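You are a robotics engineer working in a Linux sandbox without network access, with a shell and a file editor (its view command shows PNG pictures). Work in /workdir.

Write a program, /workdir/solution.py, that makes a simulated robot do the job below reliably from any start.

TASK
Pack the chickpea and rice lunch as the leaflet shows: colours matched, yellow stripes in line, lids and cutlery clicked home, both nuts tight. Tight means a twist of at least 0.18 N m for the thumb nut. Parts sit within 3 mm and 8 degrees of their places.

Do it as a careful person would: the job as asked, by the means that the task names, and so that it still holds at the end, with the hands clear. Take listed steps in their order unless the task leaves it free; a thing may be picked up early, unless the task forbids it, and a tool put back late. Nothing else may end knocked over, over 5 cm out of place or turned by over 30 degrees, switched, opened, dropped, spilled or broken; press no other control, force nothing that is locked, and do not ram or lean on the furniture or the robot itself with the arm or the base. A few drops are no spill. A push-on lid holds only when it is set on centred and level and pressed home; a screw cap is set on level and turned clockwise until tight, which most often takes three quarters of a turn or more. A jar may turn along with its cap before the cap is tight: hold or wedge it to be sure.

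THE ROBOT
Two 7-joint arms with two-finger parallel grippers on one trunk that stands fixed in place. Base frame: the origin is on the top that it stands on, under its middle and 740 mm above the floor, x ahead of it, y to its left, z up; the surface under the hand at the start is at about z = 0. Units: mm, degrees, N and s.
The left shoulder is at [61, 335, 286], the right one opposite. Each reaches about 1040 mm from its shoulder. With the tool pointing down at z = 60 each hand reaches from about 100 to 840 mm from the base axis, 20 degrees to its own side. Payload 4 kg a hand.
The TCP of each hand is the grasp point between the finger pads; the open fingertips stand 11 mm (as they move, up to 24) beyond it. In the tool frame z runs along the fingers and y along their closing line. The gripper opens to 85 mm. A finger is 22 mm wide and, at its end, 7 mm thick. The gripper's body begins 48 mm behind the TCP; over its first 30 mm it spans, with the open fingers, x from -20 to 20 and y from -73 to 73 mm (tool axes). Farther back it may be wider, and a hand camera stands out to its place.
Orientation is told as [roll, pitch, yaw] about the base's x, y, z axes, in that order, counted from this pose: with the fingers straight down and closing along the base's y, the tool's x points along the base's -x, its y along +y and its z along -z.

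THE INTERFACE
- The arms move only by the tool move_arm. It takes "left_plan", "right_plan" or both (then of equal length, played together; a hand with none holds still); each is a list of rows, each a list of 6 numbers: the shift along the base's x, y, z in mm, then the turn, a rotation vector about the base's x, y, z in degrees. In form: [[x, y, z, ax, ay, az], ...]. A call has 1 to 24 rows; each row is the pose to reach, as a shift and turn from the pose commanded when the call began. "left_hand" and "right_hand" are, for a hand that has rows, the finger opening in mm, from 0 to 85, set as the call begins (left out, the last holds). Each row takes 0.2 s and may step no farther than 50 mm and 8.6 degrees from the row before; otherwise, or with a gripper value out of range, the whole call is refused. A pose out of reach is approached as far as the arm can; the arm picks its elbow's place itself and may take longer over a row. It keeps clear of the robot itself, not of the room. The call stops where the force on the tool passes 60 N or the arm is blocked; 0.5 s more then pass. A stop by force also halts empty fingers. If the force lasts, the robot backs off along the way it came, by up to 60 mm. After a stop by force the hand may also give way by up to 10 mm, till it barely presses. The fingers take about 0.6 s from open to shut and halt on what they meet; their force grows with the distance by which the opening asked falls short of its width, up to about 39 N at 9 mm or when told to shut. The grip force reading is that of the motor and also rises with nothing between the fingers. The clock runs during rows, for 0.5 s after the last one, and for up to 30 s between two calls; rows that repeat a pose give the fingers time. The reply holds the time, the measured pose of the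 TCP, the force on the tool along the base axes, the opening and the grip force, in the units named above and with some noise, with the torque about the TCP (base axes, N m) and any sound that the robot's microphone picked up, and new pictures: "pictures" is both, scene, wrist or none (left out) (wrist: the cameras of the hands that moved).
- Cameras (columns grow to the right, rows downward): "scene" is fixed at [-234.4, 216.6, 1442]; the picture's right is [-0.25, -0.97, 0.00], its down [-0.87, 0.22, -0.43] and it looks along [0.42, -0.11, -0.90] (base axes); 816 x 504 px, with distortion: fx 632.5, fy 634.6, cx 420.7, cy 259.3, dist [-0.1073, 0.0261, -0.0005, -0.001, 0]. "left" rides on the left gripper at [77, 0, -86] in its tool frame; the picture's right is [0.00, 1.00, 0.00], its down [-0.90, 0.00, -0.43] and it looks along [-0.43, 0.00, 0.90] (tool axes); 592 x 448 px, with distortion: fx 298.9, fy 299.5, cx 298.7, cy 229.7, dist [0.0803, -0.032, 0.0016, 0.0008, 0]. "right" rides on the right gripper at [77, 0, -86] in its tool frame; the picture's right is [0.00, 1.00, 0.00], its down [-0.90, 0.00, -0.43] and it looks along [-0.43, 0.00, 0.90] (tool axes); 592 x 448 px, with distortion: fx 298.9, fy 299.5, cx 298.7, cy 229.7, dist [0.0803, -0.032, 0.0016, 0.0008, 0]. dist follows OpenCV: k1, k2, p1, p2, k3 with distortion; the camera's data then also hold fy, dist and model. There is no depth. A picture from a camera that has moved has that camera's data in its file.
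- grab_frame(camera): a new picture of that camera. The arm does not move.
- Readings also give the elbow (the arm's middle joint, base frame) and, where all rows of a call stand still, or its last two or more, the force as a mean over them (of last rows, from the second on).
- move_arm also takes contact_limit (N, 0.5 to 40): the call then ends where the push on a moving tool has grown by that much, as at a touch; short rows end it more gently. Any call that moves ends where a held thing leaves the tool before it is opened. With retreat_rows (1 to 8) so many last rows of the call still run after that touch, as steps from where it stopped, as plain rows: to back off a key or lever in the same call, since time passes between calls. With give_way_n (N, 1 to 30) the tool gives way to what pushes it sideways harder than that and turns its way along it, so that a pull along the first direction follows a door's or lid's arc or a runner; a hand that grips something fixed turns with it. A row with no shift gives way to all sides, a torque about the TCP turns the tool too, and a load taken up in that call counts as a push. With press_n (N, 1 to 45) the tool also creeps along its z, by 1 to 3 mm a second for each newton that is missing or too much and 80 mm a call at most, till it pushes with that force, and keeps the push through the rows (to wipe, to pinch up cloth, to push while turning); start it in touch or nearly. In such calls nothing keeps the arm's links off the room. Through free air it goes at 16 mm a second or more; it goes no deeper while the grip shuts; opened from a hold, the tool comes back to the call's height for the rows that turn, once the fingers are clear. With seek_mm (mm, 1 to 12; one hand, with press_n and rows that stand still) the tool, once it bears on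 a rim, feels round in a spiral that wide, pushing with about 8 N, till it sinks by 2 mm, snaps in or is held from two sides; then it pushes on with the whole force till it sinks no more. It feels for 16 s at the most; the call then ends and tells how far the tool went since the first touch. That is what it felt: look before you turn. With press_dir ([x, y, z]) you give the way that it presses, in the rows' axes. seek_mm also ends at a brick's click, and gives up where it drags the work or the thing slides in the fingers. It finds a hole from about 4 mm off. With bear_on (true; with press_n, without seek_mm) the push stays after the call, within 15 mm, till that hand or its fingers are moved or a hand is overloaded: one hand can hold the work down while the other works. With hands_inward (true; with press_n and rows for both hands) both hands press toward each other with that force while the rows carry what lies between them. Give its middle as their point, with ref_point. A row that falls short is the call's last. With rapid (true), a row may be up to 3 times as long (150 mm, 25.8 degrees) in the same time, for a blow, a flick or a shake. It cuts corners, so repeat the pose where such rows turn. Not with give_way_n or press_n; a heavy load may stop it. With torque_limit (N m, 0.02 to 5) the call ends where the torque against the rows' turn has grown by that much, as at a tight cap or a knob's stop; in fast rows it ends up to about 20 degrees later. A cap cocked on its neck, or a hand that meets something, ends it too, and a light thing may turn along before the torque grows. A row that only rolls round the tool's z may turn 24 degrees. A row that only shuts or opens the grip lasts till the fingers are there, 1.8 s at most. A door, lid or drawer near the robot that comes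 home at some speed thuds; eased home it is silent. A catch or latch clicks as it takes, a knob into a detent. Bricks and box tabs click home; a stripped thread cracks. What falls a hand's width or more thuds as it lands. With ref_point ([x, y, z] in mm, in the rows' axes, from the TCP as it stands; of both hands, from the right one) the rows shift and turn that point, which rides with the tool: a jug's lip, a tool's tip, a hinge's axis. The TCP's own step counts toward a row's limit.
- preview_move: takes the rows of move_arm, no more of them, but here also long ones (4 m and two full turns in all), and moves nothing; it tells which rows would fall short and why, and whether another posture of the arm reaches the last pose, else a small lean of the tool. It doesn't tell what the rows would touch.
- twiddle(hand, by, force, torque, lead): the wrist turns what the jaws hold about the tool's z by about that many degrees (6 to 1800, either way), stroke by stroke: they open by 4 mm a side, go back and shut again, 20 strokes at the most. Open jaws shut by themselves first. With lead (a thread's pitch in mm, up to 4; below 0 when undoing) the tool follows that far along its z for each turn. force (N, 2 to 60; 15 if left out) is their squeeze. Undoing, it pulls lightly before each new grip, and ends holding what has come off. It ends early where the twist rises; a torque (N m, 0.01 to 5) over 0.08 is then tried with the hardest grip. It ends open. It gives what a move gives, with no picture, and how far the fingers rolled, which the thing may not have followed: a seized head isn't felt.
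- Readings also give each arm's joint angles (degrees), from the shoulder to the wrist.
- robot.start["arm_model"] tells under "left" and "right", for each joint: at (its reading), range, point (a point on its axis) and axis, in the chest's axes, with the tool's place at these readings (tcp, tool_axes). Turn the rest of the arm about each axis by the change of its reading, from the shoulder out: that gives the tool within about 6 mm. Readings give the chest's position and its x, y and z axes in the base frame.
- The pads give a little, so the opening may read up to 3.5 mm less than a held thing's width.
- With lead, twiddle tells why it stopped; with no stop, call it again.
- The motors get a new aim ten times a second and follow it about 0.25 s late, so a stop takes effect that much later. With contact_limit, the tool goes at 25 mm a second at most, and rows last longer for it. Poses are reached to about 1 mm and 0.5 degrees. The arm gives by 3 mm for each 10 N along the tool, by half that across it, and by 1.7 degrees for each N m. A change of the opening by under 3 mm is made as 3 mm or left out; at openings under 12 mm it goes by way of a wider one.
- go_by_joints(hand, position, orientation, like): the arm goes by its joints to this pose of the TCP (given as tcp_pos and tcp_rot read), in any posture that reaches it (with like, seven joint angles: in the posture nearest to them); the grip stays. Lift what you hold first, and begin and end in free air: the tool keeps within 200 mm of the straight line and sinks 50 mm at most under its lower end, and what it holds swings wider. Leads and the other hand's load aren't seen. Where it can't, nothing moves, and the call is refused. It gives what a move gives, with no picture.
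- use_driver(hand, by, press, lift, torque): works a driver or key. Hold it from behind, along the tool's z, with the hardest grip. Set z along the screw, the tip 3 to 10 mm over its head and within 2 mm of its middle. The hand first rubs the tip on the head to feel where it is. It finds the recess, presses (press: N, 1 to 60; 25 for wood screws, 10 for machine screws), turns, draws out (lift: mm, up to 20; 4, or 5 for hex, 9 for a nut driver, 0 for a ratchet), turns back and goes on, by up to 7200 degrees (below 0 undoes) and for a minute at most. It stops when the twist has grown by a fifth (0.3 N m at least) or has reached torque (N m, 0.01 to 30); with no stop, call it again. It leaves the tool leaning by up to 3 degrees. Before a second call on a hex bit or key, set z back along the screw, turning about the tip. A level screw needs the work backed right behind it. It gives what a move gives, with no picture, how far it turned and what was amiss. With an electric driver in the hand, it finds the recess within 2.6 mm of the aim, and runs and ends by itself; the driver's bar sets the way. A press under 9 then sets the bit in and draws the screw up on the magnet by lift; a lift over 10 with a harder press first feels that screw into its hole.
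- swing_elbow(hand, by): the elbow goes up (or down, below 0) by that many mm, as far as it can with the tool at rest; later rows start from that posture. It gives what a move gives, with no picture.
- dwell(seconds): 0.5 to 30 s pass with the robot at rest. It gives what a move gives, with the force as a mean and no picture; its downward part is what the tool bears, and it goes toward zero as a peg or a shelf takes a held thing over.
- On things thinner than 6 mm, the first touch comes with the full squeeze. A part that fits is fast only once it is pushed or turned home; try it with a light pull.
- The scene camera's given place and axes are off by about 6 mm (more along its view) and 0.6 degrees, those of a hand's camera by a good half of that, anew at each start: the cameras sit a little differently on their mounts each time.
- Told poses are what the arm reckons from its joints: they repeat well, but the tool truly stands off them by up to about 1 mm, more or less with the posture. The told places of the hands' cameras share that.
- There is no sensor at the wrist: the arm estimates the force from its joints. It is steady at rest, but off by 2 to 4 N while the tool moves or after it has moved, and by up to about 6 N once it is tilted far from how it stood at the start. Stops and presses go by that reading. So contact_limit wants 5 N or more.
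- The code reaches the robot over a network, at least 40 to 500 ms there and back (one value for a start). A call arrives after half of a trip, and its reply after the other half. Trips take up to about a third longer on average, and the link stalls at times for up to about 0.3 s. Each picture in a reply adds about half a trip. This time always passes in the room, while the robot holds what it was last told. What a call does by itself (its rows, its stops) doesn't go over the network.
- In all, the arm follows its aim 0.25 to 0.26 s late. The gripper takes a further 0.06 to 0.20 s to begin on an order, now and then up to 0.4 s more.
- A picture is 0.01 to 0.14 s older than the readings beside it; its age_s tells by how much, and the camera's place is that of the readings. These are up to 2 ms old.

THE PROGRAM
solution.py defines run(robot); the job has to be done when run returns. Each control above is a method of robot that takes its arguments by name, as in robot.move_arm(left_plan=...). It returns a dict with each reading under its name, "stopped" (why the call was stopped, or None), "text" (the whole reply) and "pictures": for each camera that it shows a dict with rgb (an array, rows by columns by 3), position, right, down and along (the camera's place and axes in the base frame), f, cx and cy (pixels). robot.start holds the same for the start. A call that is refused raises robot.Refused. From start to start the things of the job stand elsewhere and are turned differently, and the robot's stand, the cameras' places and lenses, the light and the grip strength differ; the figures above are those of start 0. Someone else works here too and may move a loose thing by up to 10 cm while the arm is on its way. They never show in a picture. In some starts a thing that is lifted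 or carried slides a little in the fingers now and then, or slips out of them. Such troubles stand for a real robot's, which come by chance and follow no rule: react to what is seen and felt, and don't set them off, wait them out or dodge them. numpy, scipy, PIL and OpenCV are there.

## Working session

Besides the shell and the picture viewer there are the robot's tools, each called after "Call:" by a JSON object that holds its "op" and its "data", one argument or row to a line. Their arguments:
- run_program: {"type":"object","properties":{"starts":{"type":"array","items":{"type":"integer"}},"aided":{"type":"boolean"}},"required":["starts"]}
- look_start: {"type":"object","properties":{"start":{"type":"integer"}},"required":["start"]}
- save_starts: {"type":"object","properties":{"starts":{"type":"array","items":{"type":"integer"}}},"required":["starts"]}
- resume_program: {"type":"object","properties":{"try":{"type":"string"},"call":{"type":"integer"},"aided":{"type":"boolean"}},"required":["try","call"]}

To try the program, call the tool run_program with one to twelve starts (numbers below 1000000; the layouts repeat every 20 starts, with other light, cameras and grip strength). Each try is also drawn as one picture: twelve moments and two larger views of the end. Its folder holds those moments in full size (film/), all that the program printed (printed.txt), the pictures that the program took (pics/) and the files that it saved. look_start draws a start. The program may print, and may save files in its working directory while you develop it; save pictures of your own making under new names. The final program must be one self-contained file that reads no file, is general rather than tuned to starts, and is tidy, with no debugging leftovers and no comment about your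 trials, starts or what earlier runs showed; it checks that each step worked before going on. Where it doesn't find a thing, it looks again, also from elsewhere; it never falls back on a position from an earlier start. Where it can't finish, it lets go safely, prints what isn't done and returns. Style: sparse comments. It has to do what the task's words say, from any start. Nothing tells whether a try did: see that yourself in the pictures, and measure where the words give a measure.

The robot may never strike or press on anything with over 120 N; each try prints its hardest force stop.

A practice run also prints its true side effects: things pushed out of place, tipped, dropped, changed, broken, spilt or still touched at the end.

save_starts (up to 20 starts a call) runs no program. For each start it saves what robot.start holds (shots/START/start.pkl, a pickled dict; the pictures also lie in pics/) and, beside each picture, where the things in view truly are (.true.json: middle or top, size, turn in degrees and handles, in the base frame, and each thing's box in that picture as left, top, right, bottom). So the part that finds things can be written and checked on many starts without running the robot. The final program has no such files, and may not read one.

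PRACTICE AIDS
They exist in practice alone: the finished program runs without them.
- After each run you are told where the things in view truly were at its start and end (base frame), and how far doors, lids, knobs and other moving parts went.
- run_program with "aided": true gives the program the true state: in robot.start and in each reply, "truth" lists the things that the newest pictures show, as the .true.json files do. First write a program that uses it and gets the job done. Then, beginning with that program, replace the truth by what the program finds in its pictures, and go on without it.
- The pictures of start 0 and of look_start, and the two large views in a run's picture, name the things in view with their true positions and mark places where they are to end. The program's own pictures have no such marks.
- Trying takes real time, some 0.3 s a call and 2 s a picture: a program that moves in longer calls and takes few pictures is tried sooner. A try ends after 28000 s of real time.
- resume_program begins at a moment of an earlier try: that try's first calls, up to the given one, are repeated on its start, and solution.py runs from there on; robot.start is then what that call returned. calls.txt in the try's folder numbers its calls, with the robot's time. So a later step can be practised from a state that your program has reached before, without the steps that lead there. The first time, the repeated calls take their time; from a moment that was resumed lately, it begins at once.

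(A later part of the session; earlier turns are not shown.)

View /workdir/v/a.png

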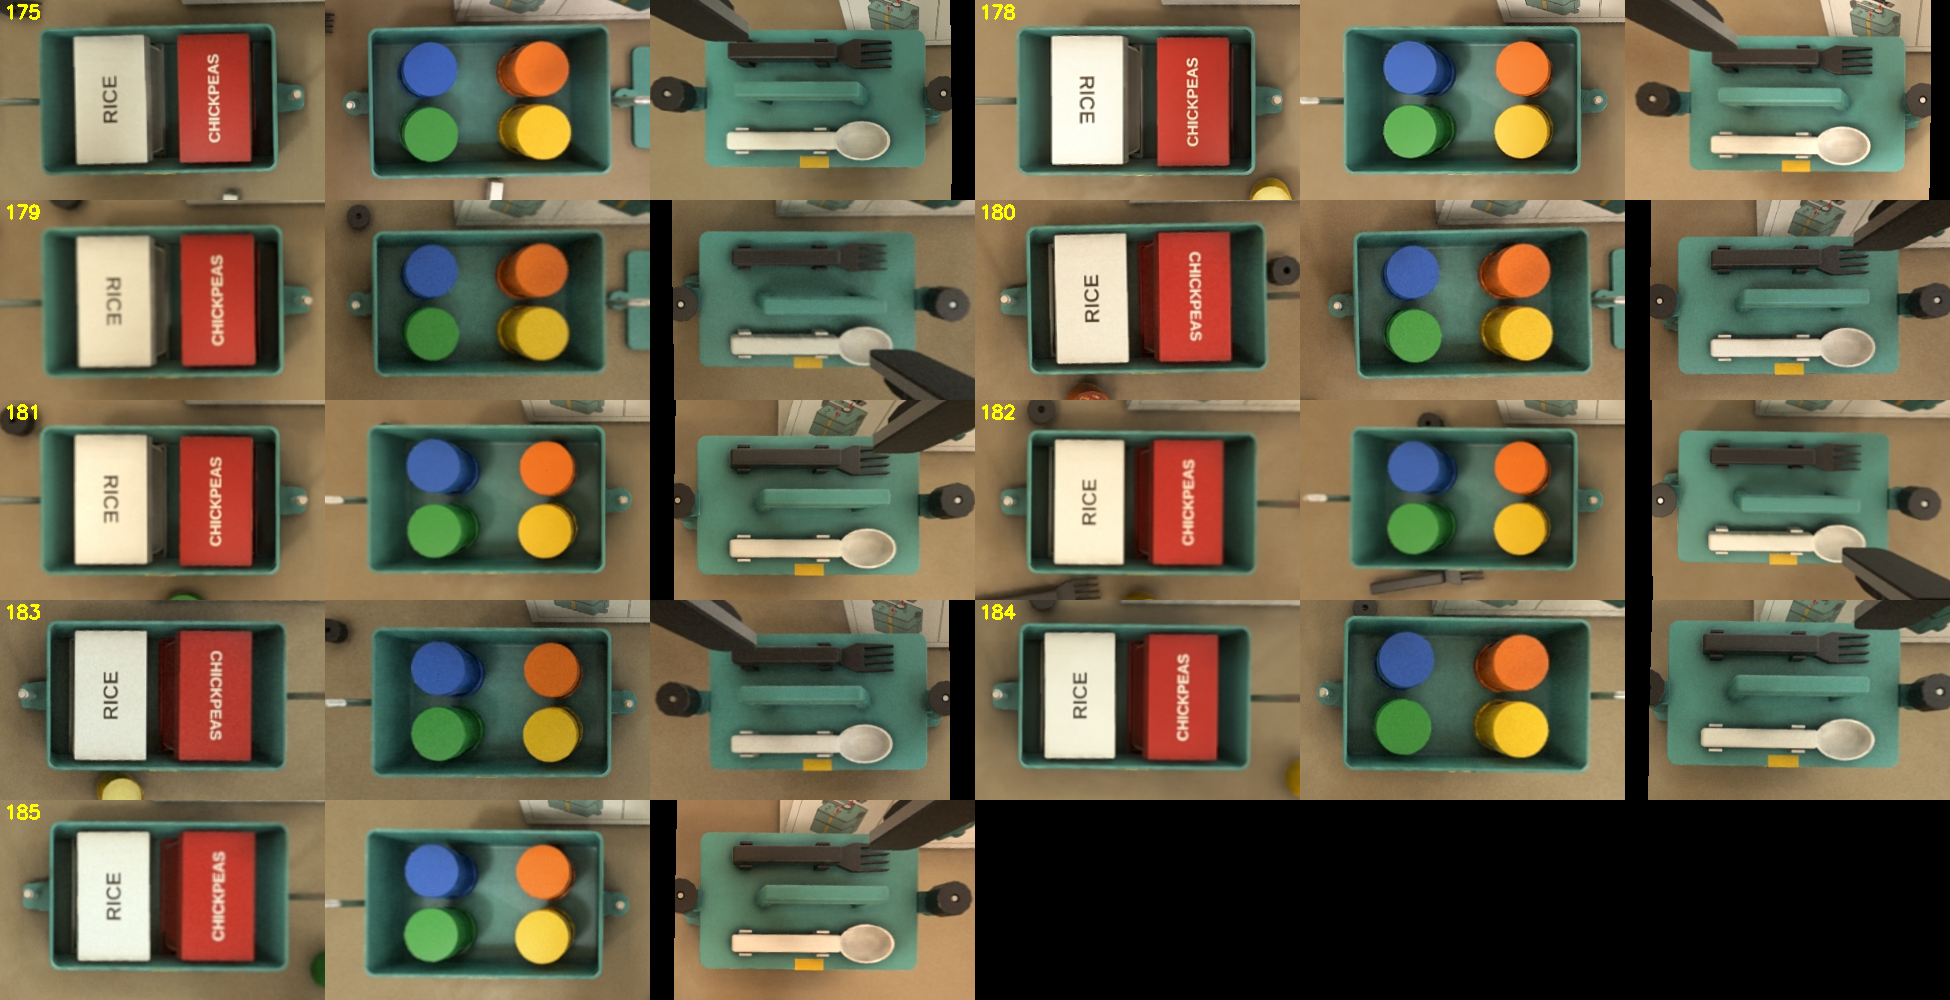

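Call:
{"op": "run_program", "data": {
  "starts": [186,187,188,189,190,191,192,193,194]
}}

```text
start 186: the program ran to its end; ended at 1368 s after 689 calls; force stops 0; side effects: none; picture: runs/051_start186/film.png
truly, at the start (base frame, mm): deep lunch tier middle [415.0, 217.0, 70.0], turned -90.0 degrees; rice tub middle [227.0, 659.0, 29.0], turned 19.0 degrees; chickpea tub middle [249.0, 518.0, 29.0], turned -88.0 degrees; shallow lunch tier middle [463.0, 485.0, 28.0], turned 19.0 degrees; lemon pot middle [147.0, 2.0, 21.0], turned 77.0 degrees; yogurt pot middle [288.0, -73.0, 21.0], turned -11.0 degrees; chili pot middle [280.0, -15.0, 21.0], turned -90.0 degrees; lunch box cover middle [414.0, -83.0, 24.0], turned -90.0 degrees; rice tub lid middle [248.0, 343.0, 12.0], turned -92.0 degrees; chickpea tub lid middle [248.0, 431.0, 12.0], turned -92.0 degrees; green pot cap middle [216.0, -13.0, 12.0], turned -125.0 degrees; yellow pot cap middle [137.0, -158.0, 12.0], turned 69.0 degrees; blue pot cap middle [141.0, 212.0, 12.0], turned 166.0 degrees; orange pot cap middle [256.0, 92.0, 12.0], turned 22.0 degrees; lunch spoon middle [196.0, 199.0, 12.0], turned -90.0 degrees; lunch fork middle [256.0, 199.0, 12.0], turned -90.0 degrees
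truly, at the end (base frame, mm): deep lunch tier middle [416.0, 218.0, 70.0], turned -91.0 degrees; shallow lunch tier middle [416.0, 218.0, 90.0], turned -91.0 degrees; lunch box cover middle [416.0, 218.0, 130.0], turned -91.0 degrees; lunch spoon middle [380.0, 219.0, 123.0], turned -91.0 degrees; lunch fork middle [452.0, 218.0, 123.0], turned -91.0 degrees; thumb nut middle [414.0, 113.0, 127.0], turned 166.0 degrees; thumb nut middle [418.0, 324.0, 127.0], turned -93.0 degrees; leaflet middle [419.0, -878.0, 133.0], turned -90.0 degrees; address label middle [170.0, -542.0, 75.0], turned -90.0 degrees; brown carton left top flap middle [155.0, -757.0, 9.0], turned to 0.0 degrees (shut 90.0, open 0.0); brown carton front top flap middle [159.0, -793.0, 2.0], turned to 0.0 degrees (shut 90.0, open 0.0); label feeder middle [196.0, -543.0, 38.0], turned -90.0 degrees; brown carton left wall middle [65.0, -757.0, 9.0], turned to 2.0 degrees (shut 90.0, open 0.0); brown carton back top flap middle [159.0, -962.0, 12.0], turned to 0.0 degrees (shut 90.0, open 0.0)
truly, parts that move: brown carton left top flap turns from 90 (shut) to 0 (open) degrees: 0 at the start, 0 to 0 on the way, 0 at the end; brown carton front top flap turns from 90 (shut) to 0 (open) degrees: 0 at the start, 0 to 0 on the way, 0 at the end; brown carton left wall turns from 90 (shut) to 0 (open) degrees: 2 at the start, 2 to 2 on the way, 2 at the end; brown carton back top flap turns from 90 (shut) to 0 (open) degrees: 0 at the start, 0 to 0 on the way, 0 at the end
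The lunch is packed.

start 187: the program ran to its end; ended at 1591 s after 745 calls; force stops 0; side effects: none; picture: runs/051_start187/film.png
truly, at the start (base frame, mm): deep lunch tier middle [473.0, 160.0, 70.0], turned -90.0 degrees; rice tub middle [281.0, 596.0, 29.0], turned -89.0 degrees; chickpea tub middle [311.0, 430.0, 29.0], turned 175.0 degrees; shallow lunch tier middle [533.0, 461.0, 28.0], turned -67.0 degrees; cilantro pot middle [335.0, -120.0, 21.0], turned -15.0 degrees; lemon pot middle [403.0, -302.0, 15.0], turned 153.0 degrees; yogurt pot middle [335.0, -266.0, 21.0], turned 3.0 degrees; chili pot middle [201.0, 74.0, 21.0], turned 148.0 degrees; lunch box cover middle [475.0, -140.0, 24.0], turned -90.0 degrees; rice tub lid middle [345.0, 316.0, 12.0], turned -102.0 degrees; chickpea tub lid middle [179.0, 392.0, 11.0], turned 100.0 degrees; green pot cap middle [311.0, -21.0, 12.0], turned -149.0 degrees; yellow pot cap middle [197.0, -250.0, 12.0], turned -104.0 degrees; blue pot cap middle [174.0, -59.0, 9.0], turned 52.0 degrees; orange pot cap middle [278.0, -184.0, 12.0], turned 75.0 degrees; lunch spoon middle [255.0, 141.0, 12.0], turned -90.0 degrees
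truly, at the end (base frame, mm): deep lunch tier middle [474.0, 160.0, 70.0], turned -90.0 degrees; shallow lunch tier middle [474.0, 160.0, 90.0], turned -90.0 degrees; lunch box cover middle [474.0, 160.0, 130.0], turned -90.0 degrees; lunch spoon middle [438.0, 161.0, 123.0], turned -90.0 degrees; lunch fork middle [510.0, 160.0, 123.0], turned -90.0 degrees; thumb nut middle [474.0, 266.0, 127.0], turned 77.0 degrees; thumb nut middle [473.0, 54.0, 127.0], turned -138.0 degrees; address label middle [220.0, -592.0, 75.0], turned -90.0 degrees; label feeder middle [246.0, -593.0, 38.0], turned -90.0 degrees; brown carton left top flap middle [205.0, -807.0, 9.0], turned to 0.0 degrees (shut 90.0, open 0.0); brown carton front top flap middle [209.0, -843.0, 2.0], turned to 0.0 degrees (shut 90.0, open 0.0); leaflet middle [469.0, -928.0, 133.0], turned -90.0 degrees; brown carton left wall middle [115.0, -807.0, 9.0], turned to 2.0 degrees (shut 90.0, open 0.0); chickpea carton middle [48.0, -643.0, 21.0], turned 0.0 degrees; leaflet middle [-150.0, 873.0, 363.0], turned 180.0 degrees; brown carton left bottom flap middle [25.0, -807.0, 9.0], turned to 0.0 degrees (shut 90.0, open 0.0)
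truly, parts that move: brown carton left top flap turns from 90 (shut) to 0 (open) degrees: 0 at the start, 0 to 0 on the way, 0 at the end; brown carton front top flap turns from 90 (shut) to 0 (open) degrees: 0 at the start, 0 to 0 on the way, 0 at the end; brown carton left wall turns from 90 (shut) to 0 (open) degrees: 2 at the start, 2 to 2 on the way, 2 at the end; brown carton left bottom flap turns from 90 (shut) to 0 (open) degrees: 0 at the start, 0 to 0 on the way, 0 at the end
the red tub slipped out of the fingers; trying again
the green cap is not between the fingers; trying again
The lunch is packed.

start 188: the program ran to its end; ended at 1384 s after 713 calls; force stops 0; side effects: none; picture: runs/051_start188/film.png
truly, at the start (base frame, mm): deep lunch tier middle [475.0, 191.0, 70.0], turned -90.0 degrees; chickpea tub middle [334.0, 471.0, 29.0], turned -35.0 degrees; shallow lunch tier middle [515.0, 526.0, 28.0], turned -100.0 degrees; cilantro pot middle [352.0, -137.0, 21.0], turned 4.0 degrees; lemon pot middle [419.0, 28.0, 21.0], turned -150.0 degrees; yogurt pot middle [361.0, -202.0, 21.0], turned 138.0 degrees; chili pot middle [219.0, -298.0, 15.0], turned -124.0 degrees; lunch box cover middle [480.0, -174.0, 24.0], turned -97.0 degrees; rice tub lid middle [179.0, 201.0, 10.0], turned 7.0 degrees; chickpea tub lid middle [181.0, 447.0, 11.0], turned -84.0 degrees; green pot cap middle [193.0, -2.0, 12.0], turned 12.0 degrees; yellow pot cap middle [194.0, 99.0, 12.0], turned -120.0 degrees; blue pot cap middle [348.0, -25.0, 12.0], turned -62.0 degrees; orange pot cap middle [261.0, -3.0, 12.0], turned -9.0 degrees; lunch spoon middle [257.0, 172.0, 12.0], turned -90.0 degrees; lunch fork middle [357.0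, 140.0, 12.0], turned -72.0 degrees
truly, at the end (base frame, mm): deep lunch tier middle [476.0, 192.0, 70.0], turned -91.0 degrees; shallow lunch tier middle [476.0, 192.0, 90.0], turned -91.0 degrees; lunch box cover middle [476.0, 192.0, 130.0], turned -91.0 degrees; lunch spoon middle [440.0, 193.0, 123.0], turned -91.0 degrees; lunch fork middle [512.0, 192.0, 123.0], turned -91.0 degrees; thumb nut middle [474.0, 86.0, 127.0], turned -64.0 degrees; thumb nut middle [478.0, 298.0, 127.0], turned 89.0 degrees; address label middle [220.0, -592.0, 75.0], turned -90.0 degrees; label feeder middle [246.0, -593.0, 38.0], turned -90.0 degrees; brown carton left top flap middle [205.0, -807.0, 9.0], turned to 0.0 degrees (shut 90.0, open 0.0); brown carton front top flap middle [209.0, -843.0, 2.0], turned to 0.0 degrees (shut 90.0, open 0.0); leaflet middle [469.0, -928.0, 133.0], turned -90.0 degrees; brown carton left wall middle [115.0, -807.0, 9.0], turned to 2.0 degrees (shut 90.0, open 0.0); chickpea carton middle [48.0, -643.0, 21.0], turned 0.0 degrees; leaflet middle [-150.0, 873.0, 363.0], turned 180.0 degrees; brown carton left bottom flap middle [25.0, -807.0, 9.0], turned to 0.0 degrees (shut 90.0, open 0.0)
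truly, parts that move: brown carton left top flap turns from 90 (shut) to 0 (open) degrees: 0 at the start, 0 to 0 on the way, 0 at the end; brown carton front top flap turns from 90 (shut) to 0 (open) degrees: 0 at the start, 0 to 0 on the way, 0 at the end; brown carton left wall turns from 90 (shut) to 0 (open) degrees: 2 at the start, 2 to 2 on the way, 2 at the end; brown carton left bottom flap turns from 90 (shut) to 0 (open) degrees: 0 at the start, 0 to 0 on the way, 0 at the end
The lunch is packed.

start 189: the program ran to its end; ended at 1816 s after 831 calls; force stops 0; side effects: none; picture: runs/051_start189/film.png
truly, at the start (base frame, mm): deep lunch tier middle [473.0, 160.0, 70.0], turned -90.0 degrees; rice tub middle [328.0, 626.0, 27.0], turned 136.0 degrees; chickpea tub middle [182.0, 305.0, 28.0], turned 51.0 degrees; shallow lunch tier middle [520.0, 456.0, 28.0], turned 167.0 degrees; cilantro pot middle [323.0, -178.0, 21.0], turned -177.0 degrees; lemon pot middle [377.0, 0.0, 21.0], turned 160.0 degrees; yogurt pot middle [343.0, -253.0, 21.0], turned -26.0 degrees; chili pot middle [178.0, -158.0, 19.0], turned 138.0 degrees; lunch box cover middle [475.0, -140.0, 24.0], turned -90.0 degrees; rice tub lid middle [305.0, 285.0, 12.0], turned -92.0 degrees; chickpea tub lid middle [252.0, 482.0, 12.0], turned -102.0 degrees; green pot cap middle [183.0, 66.0, 10.0], turned -103.0 degrees; yellow pot cap middle [240.0, -254.0, 12.0], turned 104.0 degrees; blue pot cap middle [179.0, -15.0, 10.0], turned 27.0 degrees; orange pot cap middle [330.0, -66.0, 12.0], turned -169.0 degrees; lunch spoon middle [253.0, 108.0, 12.0], turned 78.0 degrees
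truly, at the end (base frame, mm): deep lunch tier middle [473.0, 161.0, 70.0], turned -90.0 degrees; shallow lunch tier middle [474.0, 161.0, 90.0], turned -90.0 degrees; lunch box cover middle [474.0, 161.0, 130.0], turned -90.0 degrees; lunch spoon middle [438.0, 162.0, 123.0], turned -91.0 degrees; lunch fork middle [510.0, 161.0, 123.0], turned -90.0 degrees; thumb nut middle [472.0, 55.0, 127.0], turned 128.0 degrees; thumb nut middle [474.0, 267.0, 127.0], turned -114.0 degrees; address label middle [220.0, -592.0, 75.0], turned -90.0 degrees; label feeder middle [246.0, -593.0, 38.0], turned -90.0 degrees; brown carton left top flap middle [205.0, -807.0, 9.0], turned to 0.0 degrees (shut 90.0, open 0.0); brown carton front top flap middle [209.0, -843.0, 2.0], turned to 0.0 degrees (shut 90.0, open 0.0); leaflet middle [469.0, -928.0, 133.0], turned -90.0 degrees; brown carton left wall middle [115.0, -807.0, 9.0], turned to 2.0 degrees (shut 90.0, open 0.0); chickpea carton middle [48.0, -643.0, 21.0], turned 0.0 degrees; leaflet middle [-150.0, 873.0, 363.0], turned 180.0 degrees; brown carton left bottom flap middle [25.0, -807.0, 9.0], turned to 0.0 degrees (shut 90.0, open 0.0)
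truly, parts that move: brown carton left top flap turns from 90 (shut) to 0 (open) degrees: 0 at the start, 0 to 0 on the way, 0 at the end; brown carton front top flap turns from 90 (shut) to 0 (open) degrees: 0 at the start, 0 to 0 on the way, 0 at the end; brown carton left wall turns from 90 (shut) to 0 (open) degrees: 2 at the start, 2 to 2 on the way, 2 at the end; brown carton left bottom flap turns from 90 (shut) to 0 (open) degrees: 0 at the start, 0 to 0 on the way, 0 at the end
the yellow pot is not between the fingers; trying again
the orange pot does not go into its place; trying again
The lunch is packed.

start 190: the program ran to its end; ended at 1424 s after 743 calls; force stops 0; side effects: none; picture: runs/051_start190/film.png
truly, at the start (base frame, mm): deep lunch tier middle [472.0, 160.0, 70.0], turned 89.0 degrees; rice tub middle [253.0, 676.0, 27.0], turned 117.0 degrees; chickpea tub middle [200.0, 470.0, 29.0], turned -113.0 degrees; shallow lunch tier middle [544.0, 392.0, 28.0], turned 19.0 degrees; lemon pot middle [336.0, 40.0, 21.0], turned -74.0 degrees; yogurt pot middle [342.0, -235.0, 20.0], turned -136.0 degrees; chili pot middle [262.0, -254.0, 15.0], turned -107.0 degrees; lunch box cover middle [475.0, -90.0, 24.0], turned -90.0 degrees; rice tub lid middle [305.0, 335.0, 12.0], turned -92.0 degrees; chickpea tub lid middle [350.0, 433.0, 12.0], turned -179.0 degrees; green pot cap middle [344.0, -104.0, 12.0], turned -83.0 degrees; yellow pot cap middle [187.0, -191.0, 11.0], turned 132.0 degrees; blue pot cap middle [382.0, -22.0, 12.0], turned 180.0 degrees; lunch spoon middle [221.0, 196.0, 12.0], turned 35.0 degrees; lunch fork middle [315.0, 191.0, 12.0], turned -90.0 degrees; thumb nut middle [181.0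, 314.0, 8.0], turned 117.0 degrees
truly, at the end (base frame, mm): deep lunch tier middle [472.0, 161.0, 70.0], turned 88.0 degrees; shallow lunch tier middle [472.0, 162.0, 90.0], turned 88.0 degrees; lunch box cover middle [472.0, 161.0, 130.0], turned 88.0 degrees; lunch spoon middle [508.0, 159.0, 123.0], turned 88.0 degrees; lunch fork middle [436.0, 162.0, 123.0], turned 88.0 degrees; thumb nut middle [476.0, 267.0, 127.0], turned -179.0 degrees; thumb nut middle [469.0, 55.0, 127.0], turned -38.0 degrees; address label middle [220.0, -542.0, 75.0], turned -90.0 degrees; brown carton left top flap middle [205.0, -757.0, 9.0], turned to 0.0 degrees (shut 90.0, open 0.0); leaflet middle [469.0, -878.0, 133.0], turned -90.0 degrees; brown carton front top flap middle [209.0, -793.0, 2.0], turned to 0.0 degrees (shut 90.0, open 0.0); brown carton left wall middle [115.0, -757.0, 9.0], turned to 2.0 degrees (shut 90.0, open 0.0); label feeder middle [246.0, -543.0, 38.0], turned -90.0 degrees; brown carton back top flap middle [209.0, -962.0, 12.0], turned to 0.0 degrees (shut 90.0, open 0.0); brown carton left bottom flap middle [25.0, -757.0, 9.0], turned to 0.0 degrees (shut 90.0, open 0.0); chickpea carton middle [48.0, -592.0, 21.0], turned 0.0 degrees
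truly, parts that move: brown carton left top flap turns from 90 (shut) to 0 (open) degrees: 0 at the start, 0 to 0 on the way, 0 at the end; brown carton front top flap turns from 90 (shut) to 0 (open) degrees: 0 at the start, 0 to 0 on the way, 0 at the end; brown carton left wall turns from 90 (shut) to 0 (open) degrees: 2 at the start, 2 to 2 on the way, 2 at the end; brown carton back top flap turns from 90 (shut) to 0 (open) degrees: 0 at the start, 0 to 0 on the way, 0 at the end; brown carton left bottom flap turns from 90 (shut) to 0 (open) degrees: 0 at the start, 0 to 0 on the way, 0 at the end
the yellow cap slipped out of the fingers; trying again
The lunch is packed.

start 191: the program ran to its end; ended at 1458 s after 803 calls; force stops 0; side effects: none; picture: runs/051_start191/film.png
truly, at the start (base frame, mm): deep lunch tier middle [423.0, 110.0, 70.0], turned -90.0 degrees; rice tub middle [201.0, 534.0, 29.0], turned -22.0 degrees; chickpea tub middle [255.0, 410.0, 29.0], turned -88.0 degrees; shallow lunch tier middle [444.0, 365.0, 28.0], turned 98.0 degrees; cilantro pot middle [235.0, -309.0, 21.0], turned 8.0 degrees; lemon pot middle [247.0, -206.0, 21.0], turned 122.0 degrees; yogurt pot middle [313.0, -246.0, 21.0], turned -30.0 degrees; chili pot middle [129.0, 46.0, 19.0], turned 96.0 degrees; lunch box cover middle [425.0, -190.0, 24.0], turned -90.0 degrees; rice tub lid middle [294.0, 229.0, 12.0], turned 75.0 degrees; chickpea tub lid middle [255.0, 323.0, 12.0], turned -92.0 degrees; green pot cap middle [143.0, -302.0, 12.0], turned 1.0 degrees; yellow pot cap middle [177.0, -216.0, 12.0], turned 111.0 degrees; blue pot cap middle [275.0, 137.0, 12.0], turned 110.0 degrees; orange pot cap middle [137.0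, -132.0, 11.0], turned -14.0 degrees; lunch spoon middle [133.0, 196.0, 10.0], turned -102.0 degrees
truly, at the end (base frame, mm): deep lunch tier middle [424.0, 111.0, 70.0], turned -91.0 degrees; shallow lunch tier middle [425.0, 111.0, 90.0], turned -91.0 degrees; lunch box cover middle [425.0, 110.0, 130.0], turned -91.0 degrees; lunch spoon middle [389.0, 112.0, 123.0], turned -91.0 degrees; lunch fork middle [461.0, 110.0, 123.0], turned -91.0 degrees; thumb nut middle [422.0, 5.0, 127.0], turned -115.0 degrees; thumb nut middle [427.0, 217.0, 127.0], turned -169.0 degrees; address label middle [170.0, -642.0, 75.0], turned -90.0 degrees; label feeder middle [196.0, -643.0, 38.0], turned -90.0 degrees; brown carton left top flap middle [155.0, -857.0, 9.0], turned to 0.0 degrees (shut 90.0, open 0.0); leaflet middle [419.0, -978.0, 133.0], turned -90.0 degrees; brown carton front top flap middle [159.0, -893.0, 2.0], turned to 0.0 degrees (shut 90.0, open 0.0); brown carton left wall middle [65.0, -857.0, 9.0], turned to 2.0 degrees (shut 90.0, open 0.0); chickpea carton middle [-2.0, -692.0, 21.0], turned 0.0 degrees; brown carton middle [65.0, -893.0, 2.0], turned -90.0 degrees
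truly, parts that move: brown carton left top flap turns from 90 (shut) to 0 (open) degrees: 0 at the start, 0 to 0 on the way, 0 at the end; brown carton front top flap turns from 90 (shut) to 0 (open) degrees: 0 at the start, 0 to 0 on the way, 0 at the end; brown carton left wall turns from 90 (shut) to 0 (open) degrees: 2 at the start, 2 to 2 on the way, 2 at the end
The lunch is packed.

start 192: the program ran to its end; ended at 1407 s after 708 calls; force stops 0; side effects: none; picture: runs/051_start192/film.png
truly, at the start (base frame, mm): deep lunch tier middle [473.0, 160.0, 70.0], turned -90.0 degrees; rice tub middle [253.0, 623.0, 27.0], turned 75.0 degrees; chickpea tub middle [172.0, 220.0, 27.0], turned 8.0 degrees; shallow lunch tier middle [521.0, 399.0, 28.0], turned 3.0 degrees; cilantro pot middle [384.0, -171.0, 21.0], turned 178.0 degrees; lemon pot middle [363.0, -229.0, 21.0], turned -60.0 degrees; yogurt pot middle [297.0, -296.0, 18.0], turned 81.0 degrees; chili pot middle [373.0, 71.0, 21.0], turned 7.0 degrees; lunch box cover middle [481.0, -178.0, 24.0], turned 89.0 degrees; rice tub lid middle [278.0, 499.0, 12.0], turned -88.0 degrees; chickpea tub lid middle [266.0, 392.0, 12.0], turned -4.0 degrees; green pot cap middle [198.0, 15.0, 12.0], turned -59.0 degrees; yellow pot cap middle [188.0, -298.0, 9.0], turned -16.0 degrees; blue pot cap middle [205.0, -73.0, 12.0], turned -142.0 degrees; orange pot cap middle [176.0, -164.0, 9.0], turned -51.0 degrees; lunch spoon middle [211.0, 100.0, 12.0], turned 5.0 degrees
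truly, at the end (base frame, mm): deep lunch tier middle [473.0, 160.0, 70.0], turned -90.0 degrees; shallow lunch tier middle [474.0, 160.0, 90.0], turned -90.0 degrees; lunch box cover middle [474.0, 160.0, 130.0], turned -90.0 degrees; lunch spoon middle [438.0, 160.0, 123.0], turned -90.0 degrees; lunch fork middle [510.0, 160.0, 123.0], turned -90.0 degrees; thumb nut middle [473.0, 266.0, 127.0], turned -157.0 degrees; thumb nut middle [473.0, 54.0, 127.0], turned -33.0 degrees; address label middle [220.0, -592.0, 75.0], turned -90.0 degrees; label feeder middle [246.0, -593.0, 38.0], turned -90.0 degrees; brown carton left top flap middle [205.0, -807.0, 9.0], turned to 0.0 degrees (shut 90.0, open 0.0); brown carton front top flap middle [209.0, -843.0, 2.0], turned to 0.0 degrees (shut 90.0, open 0.0); leaflet middle [469.0, -928.0, 133.0], turned -90.0 degrees; brown carton left wall middle [115.0, -807.0, 9.0], turned to 2.0 degrees (shut 90.0, open 0.0); chickpea carton middle [48.0, -643.0, 21.0], turned 0.0 degrees; brown carton left bottom flap middle [25.0, -807.0, 9.0], turned to 0.0 degrees (shut 90.0, open 0.0)
truly, parts that move: brown carton left top flap turns from 90 (shut) to 0 (open) degrees: 0 at the start, 0 to 0 on the way, 0 at the end; brown carton front top flap turns from 90 (shut) to 0 (open) degrees: 0 at the start, 0 to 0 on the way, 0 at the end; brown carton left wall turns from 90 (shut) to 0 (open) degrees: 2 at the start, 2 to 2 on the way, 2 at the end; brown carton left bottom flap turns from 90 (shut) to 0 (open) degrees: 0 at the start, 0 to 0 on the way, 0 at the end
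The lunch is packed.

start 193: the program ran to its end; ended at 1397 s after 716 calls; force stops 0; side effects: none; picture: runs/051_start193/film.png
truly, at the start (base frame, mm): deep lunch tier middle [473.0, 160.0, 70.0], turned -90.0 degrees; rice tub middle [328.0, 602.0, 29.0], turned 53.0 degrees; chickpea tub middle [305.0, 460.0, 29.0], turned -88.0 degrees; shallow lunch tier middle [547.0, 458.0, 28.0], turned 7.0 degrees; cilantro pot middle [281.0, 34.0, 21.0], turned 36.0 degrees; lemon pot middle [343.0, -148.0, 21.0], turned -58.0 degrees; yogurt pot middle [173.0, -190.0, 18.0], turned -143.0 degrees; chili pot middle [375.0, -69.0, 21.0], turned -136.0 degrees; lunch box cover middle [475.0, -140.0, 24.0], turned -90.0 degrees; rice tub lid middle [179.0, 227.0, 11.0], turned -87.0 degrees; chickpea tub lid middle [305.0, 373.0, 12.0], turned -92.0 degrees; green pot cap middle [192.0, -64.0, 12.0], turned 47.0 degrees; yellow pot cap middle [463.0, -304.0, 6.0], turned -7.0 degrees; blue pot cap middle [313.0, -297.0, 9.0], turned -103.0 degrees; orange pot cap middle [231.0, -267.0, 12.0], turned -21.0 degrees; lunch spoon middle [182.0, 58.0, 9.0], turned -93.0 degrees
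truly, at the end (base frame, mm): deep lunch tier middle [473.0, 161.0, 70.0], turned -90.0 degrees; shallow lunch tier middle [474.0, 160.0, 90.0], turned -90.0 degrees; lunch box cover middle [474.0, 161.0, 130.0], turned -90.0 degrees; lunch spoon middle [438.0, 162.0, 123.0], turned -90.0 degrees; lunch fork middle [510.0, 161.0, 123.0], turned -90.0 degrees; thumb nut middle [473.0, 55.0, 127.0], turned -156.0 degrees; thumb nut middle [474.0, 267.0, 127.0], turned -92.0 degrees; address label middle [220.0, -592.0, 75.0], turned -90.0 degrees; label feeder middle [246.0, -593.0, 38.0], turned -90.0 degrees; brown carton left top flap middle [205.0, -807.0, 9.0], turned to 0.0 degrees (shut 90.0, open 0.0); brown carton front top flap middle [209.0, -843.0, 2.0], turned to 0.0 degrees (shut 90.0, open 0.0); leaflet middle [469.0, -928.0, 133.0], turned -90.0 degrees; brown carton left wall middle [115.0, -807.0, 9.0], turned to 2.0 degrees (shut 90.0, open 0.0); chickpea carton middle [48.0, -643.0, 21.0], turned 0.0 degrees; leaflet middle [-150.0, 873.0, 363.0], turned 180.0 degrees; brown carton left bottom flap middle [25.0, -807.0, 9.0], turned to 0.0 degrees (shut 90.0, open 0.0)
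truly, parts that move: brown carton left top flap turns from 90 (shut) to 0 (open) degrees: 0 at the start, 0 to 0 on the way, 0 at the end; brown carton front top flap turns from 90 (shut) to 0 (open) degrees: 0 at the start, 0 to 0 on the way, 0 at the end; brown carton left wall turns from 90 (shut) to 0 (open) degrees: 2 at the start, 2 to 2 on the way, 2 at the end; brown carton left bottom flap turns from 90 (shut) to 0 (open) degrees: 0 at the start, 0 to 0 on the way, 0 at the end
the grip missed the spoon; trying again
The lunch is packed.

start 194: the program ran to its end; ended at 1423 s after 694 calls; force stops 0; side effects: none; picture: runs/051_start194/film.png
truly, at the start (base frame, mm): deep lunch tier middle [473.0, 160.0, 70.0], turned -90.0 degrees; rice tub middle [236.0, 559.0, 29.0], turned -35.0 degrees; chickpea tub middle [305.0, 460.0, 29.0], turned -88.0 degrees; shallow lunch tier middle [495.0, 427.0, 28.0], turned -55.0 degrees; cilantro pot middle [184.0, -125.0, 20.0], turned 49.0 degrees; lemon pot middle [207.0, 104.0, 21.0], turned -1.0 degrees; yogurt pot middle [255.0, -204.0, 21.0], turned 137.0 degrees; chili pot middle [474.0, -71.0, 21.0], turned 41.0 degrees; lunch box cover middle [446.0, -247.0, 24.0], turned 75.0 degrees; rice tub lid middle [187.0, 249.0, 11.0], turned -13.0 degrees; chickpea tub lid middle [305.0, 373.0, 12.0], turned -92.0 degrees; green pot cap middle [187.0, -262.0, 10.0], turned -81.0 degrees; yellow pot cap middle [194.0, -7.0, 12.0], turned -160.0 degrees; blue pot cap middle [381.0, -18.0, 12.0], turned -120.0 degrees; orange pot cap middle [301.0, -293.0, 9.0], turned 133.0 degrees; lunch spoon middle [255.0, 246.0, 12.0], turned -91.0 degrees
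truly, at the end (base frame, mm): deep lunch tier middle [474.0, 161.0, 70.0], turned -90.0 degrees; shallow lunch tier middle [475.0, 161.0, 90.0], turned -90.0 degrees; lunch box cover middle [474.0, 161.0, 130.0], turned -90.0 degrees; lunch spoon middle [438.0, 162.0, 123.0], turned -90.0 degrees; lunch fork middle [510.0, 161.0, 123.0], turned -90.0 degrees; thumb nut middle [474.0, 267.0, 127.0], turned 109.0 degrees; thumb nut middle [473.0, 55.0, 127.0], turned -81.0 degrees; address label middle [220.0, -592.0, 75.0], turned -90.0 degrees; label feeder middle [246.0, -593.0, 38.0], turned -90.0 degrees; brown carton left top flap middle [205.0, -807.0, 9.0], turned to 0.0 degrees (shut 90.0, open 0.0); brown carton front top flap middle [209.0, -843.0, 2.0], turned to 0.0 degrees (shut 90.0, open 0.0); leaflet middle [469.0, -928.0, 133.0], turned -90.0 degrees; brown carton left wall middle [115.0, -807.0, 9.0], turned to 2.0 degrees (shut 90.0, open 0.0); chickpea carton middle [48.0, -643.0, 21.0], turned 0.0 degrees; leaflet middle [-150.0, 873.0, 363.0], turned 180.0 degrees; brown carton left bottom flap middle [25.0, -807.0, 9.0], turned to 0.0 degrees (shut 90.0, open 0.0)
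truly, parts that move: brown carton left top flap turns from 90 (shut) to 0 (open) degrees: 0 at the start, 0 to 0 on the way, 0 at the end; brown carton front top flap turns from 90 (shut) to 0 (open) degrees: 0 at the start, 0 to 0 on the way, 0 at the end; brown carton left wall turns from 90 (shut) to 0 (open) degrees: 2 at the start, 2 to 2 on the way, 2 at the end; brown carton left bottom flap turns from 90 (shut) to 0 (open) degrees: 0 at the start, 0 to 0 on the way, 0 at the end
The lunch is packed.
```

```bash
cd /workdir; cmp solution.py v/sol_050.py && cmp solution.py runs/051_start194/solution.py && echo "same as tested"; export OMP_NUM_THREADS=1 OPENBLAS_NUM_THREADS=1; timeout 500 python3 t56.py 051 186:416:218:-91 187:474:160:-90 188:476:192:-91 189:473:161:-90 190:472:161:88 191:424:111:-91 192:473:160:-90 193:473:161:-90 194:474:161:-90; ls -la v/a.png; grep -n "open(\|truth\|pickle\|np.load\|imread\|imwrite\|note(" solution.py; grep -n "^import\|^from" solution.py; grep -n "#" solution.py
```

```text
same as tested
-rw-r--r-- 1 agent agent 2304183 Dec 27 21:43 v/a.png
2:import copy
3:from collections import namedtuple
4:from contextlib import contextmanager, suppress
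5:from functools import lru_cache
6:from itertools import chain, product
8:import cv2
9:import numpy as np
10:from numpy.linalg import inv
11:from scipy.spatial.transform import Rotation
14:# ---------------------------------------------------------------- geometry
230:# ---------------------------------------------------------------- the parts (origin: middle of the underside)
241:# The ways in which a fallen part can lie, each turned so that the fingers close along y.
338:# ---------------------------------------------------------------- pictures
594:# ---------------------------------------------------------------- finding things
788:# ---------------------------------------------------------------- the arms
792:# The wrist's limits: from its own shoulder, from the other arm, to the rear, and ahead of the shoulder in passing.
1055:# ---------------------------------------------------------------- grips and free room
1057:# kind: width between the pads, height of the fingertips, spots (x, y), headings of the hand
1146:        # No camera has looked into the room beside the shoulders.
1219:# ---------------------------------------------------------------- getting about and looking
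1370:            # It may have one end up on the tier's wall.
1427:# ---------------------------------------------------------------- the job
1447:    # ---- choosing grips and places
1538:    # ---- taking
1617:        # A low part that the last grip missed is taken with the fingertips down on the ground.
1662:    # ---- setting
1777:    # ---- the nuts
1853:    # ---- the steps
```

View /workdir/v/a.png

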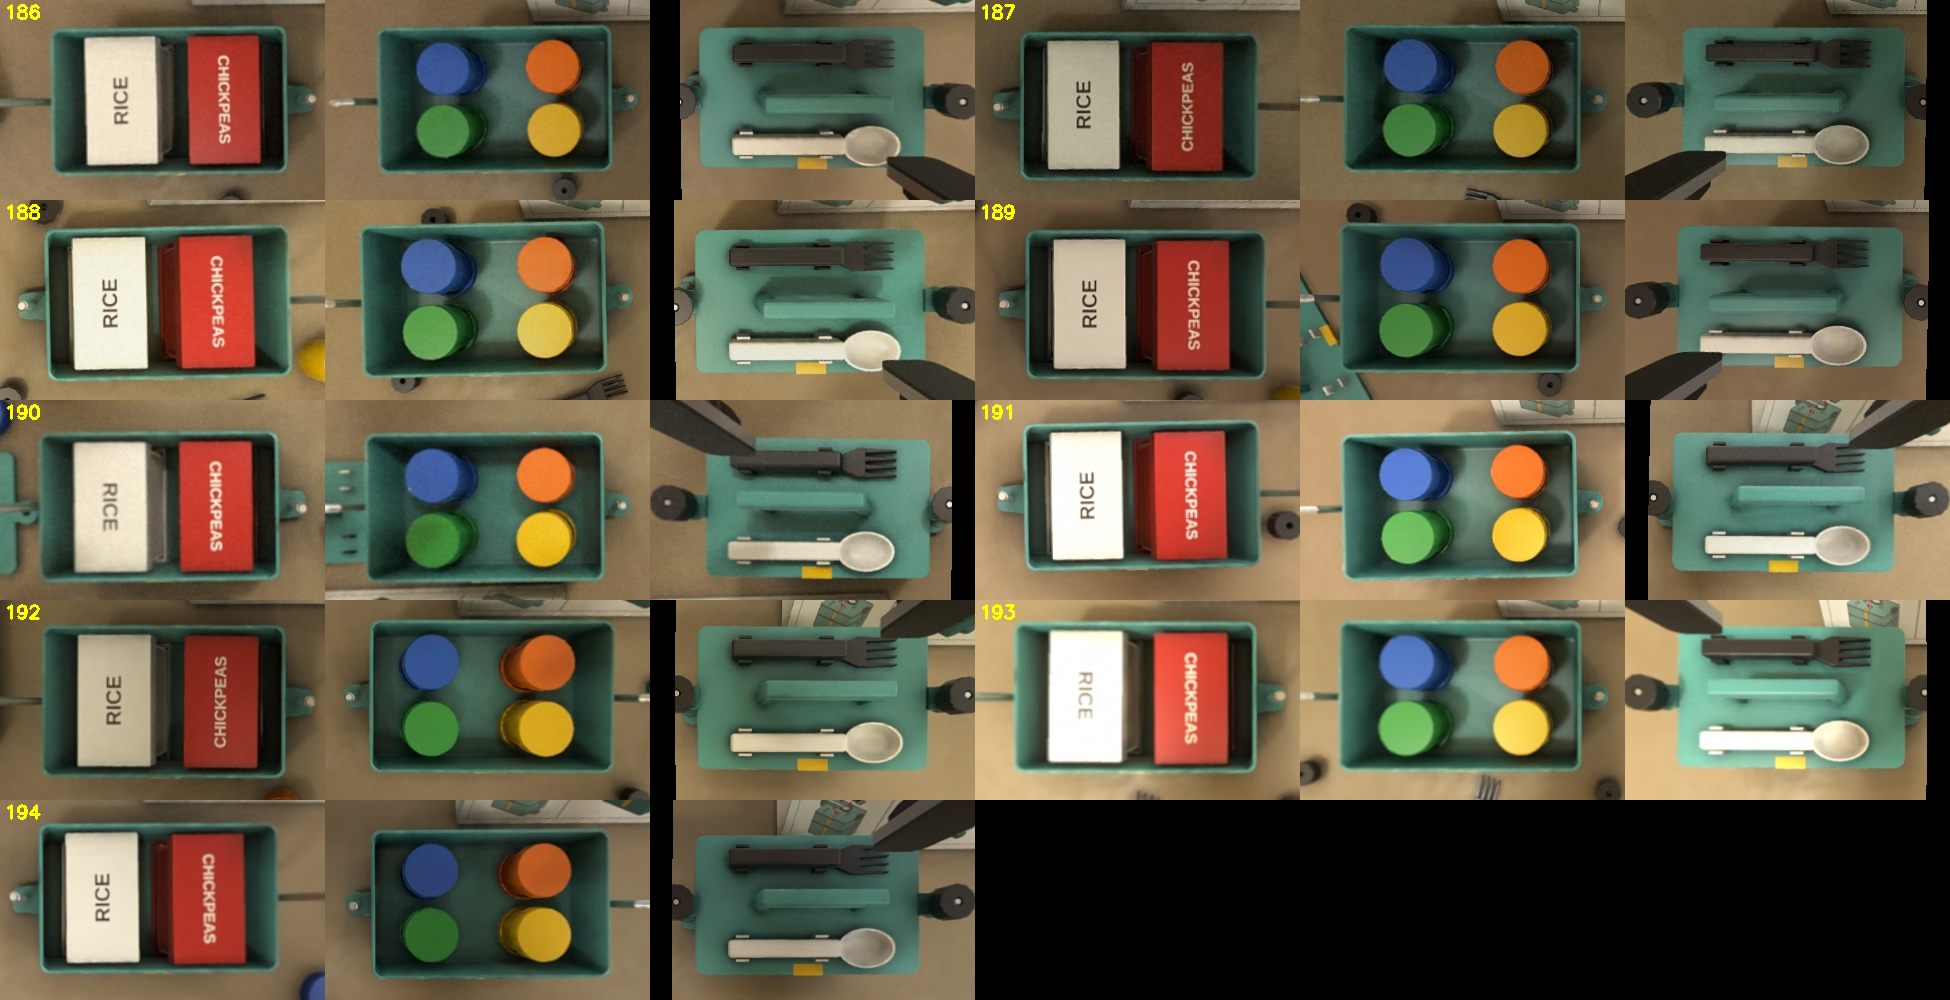

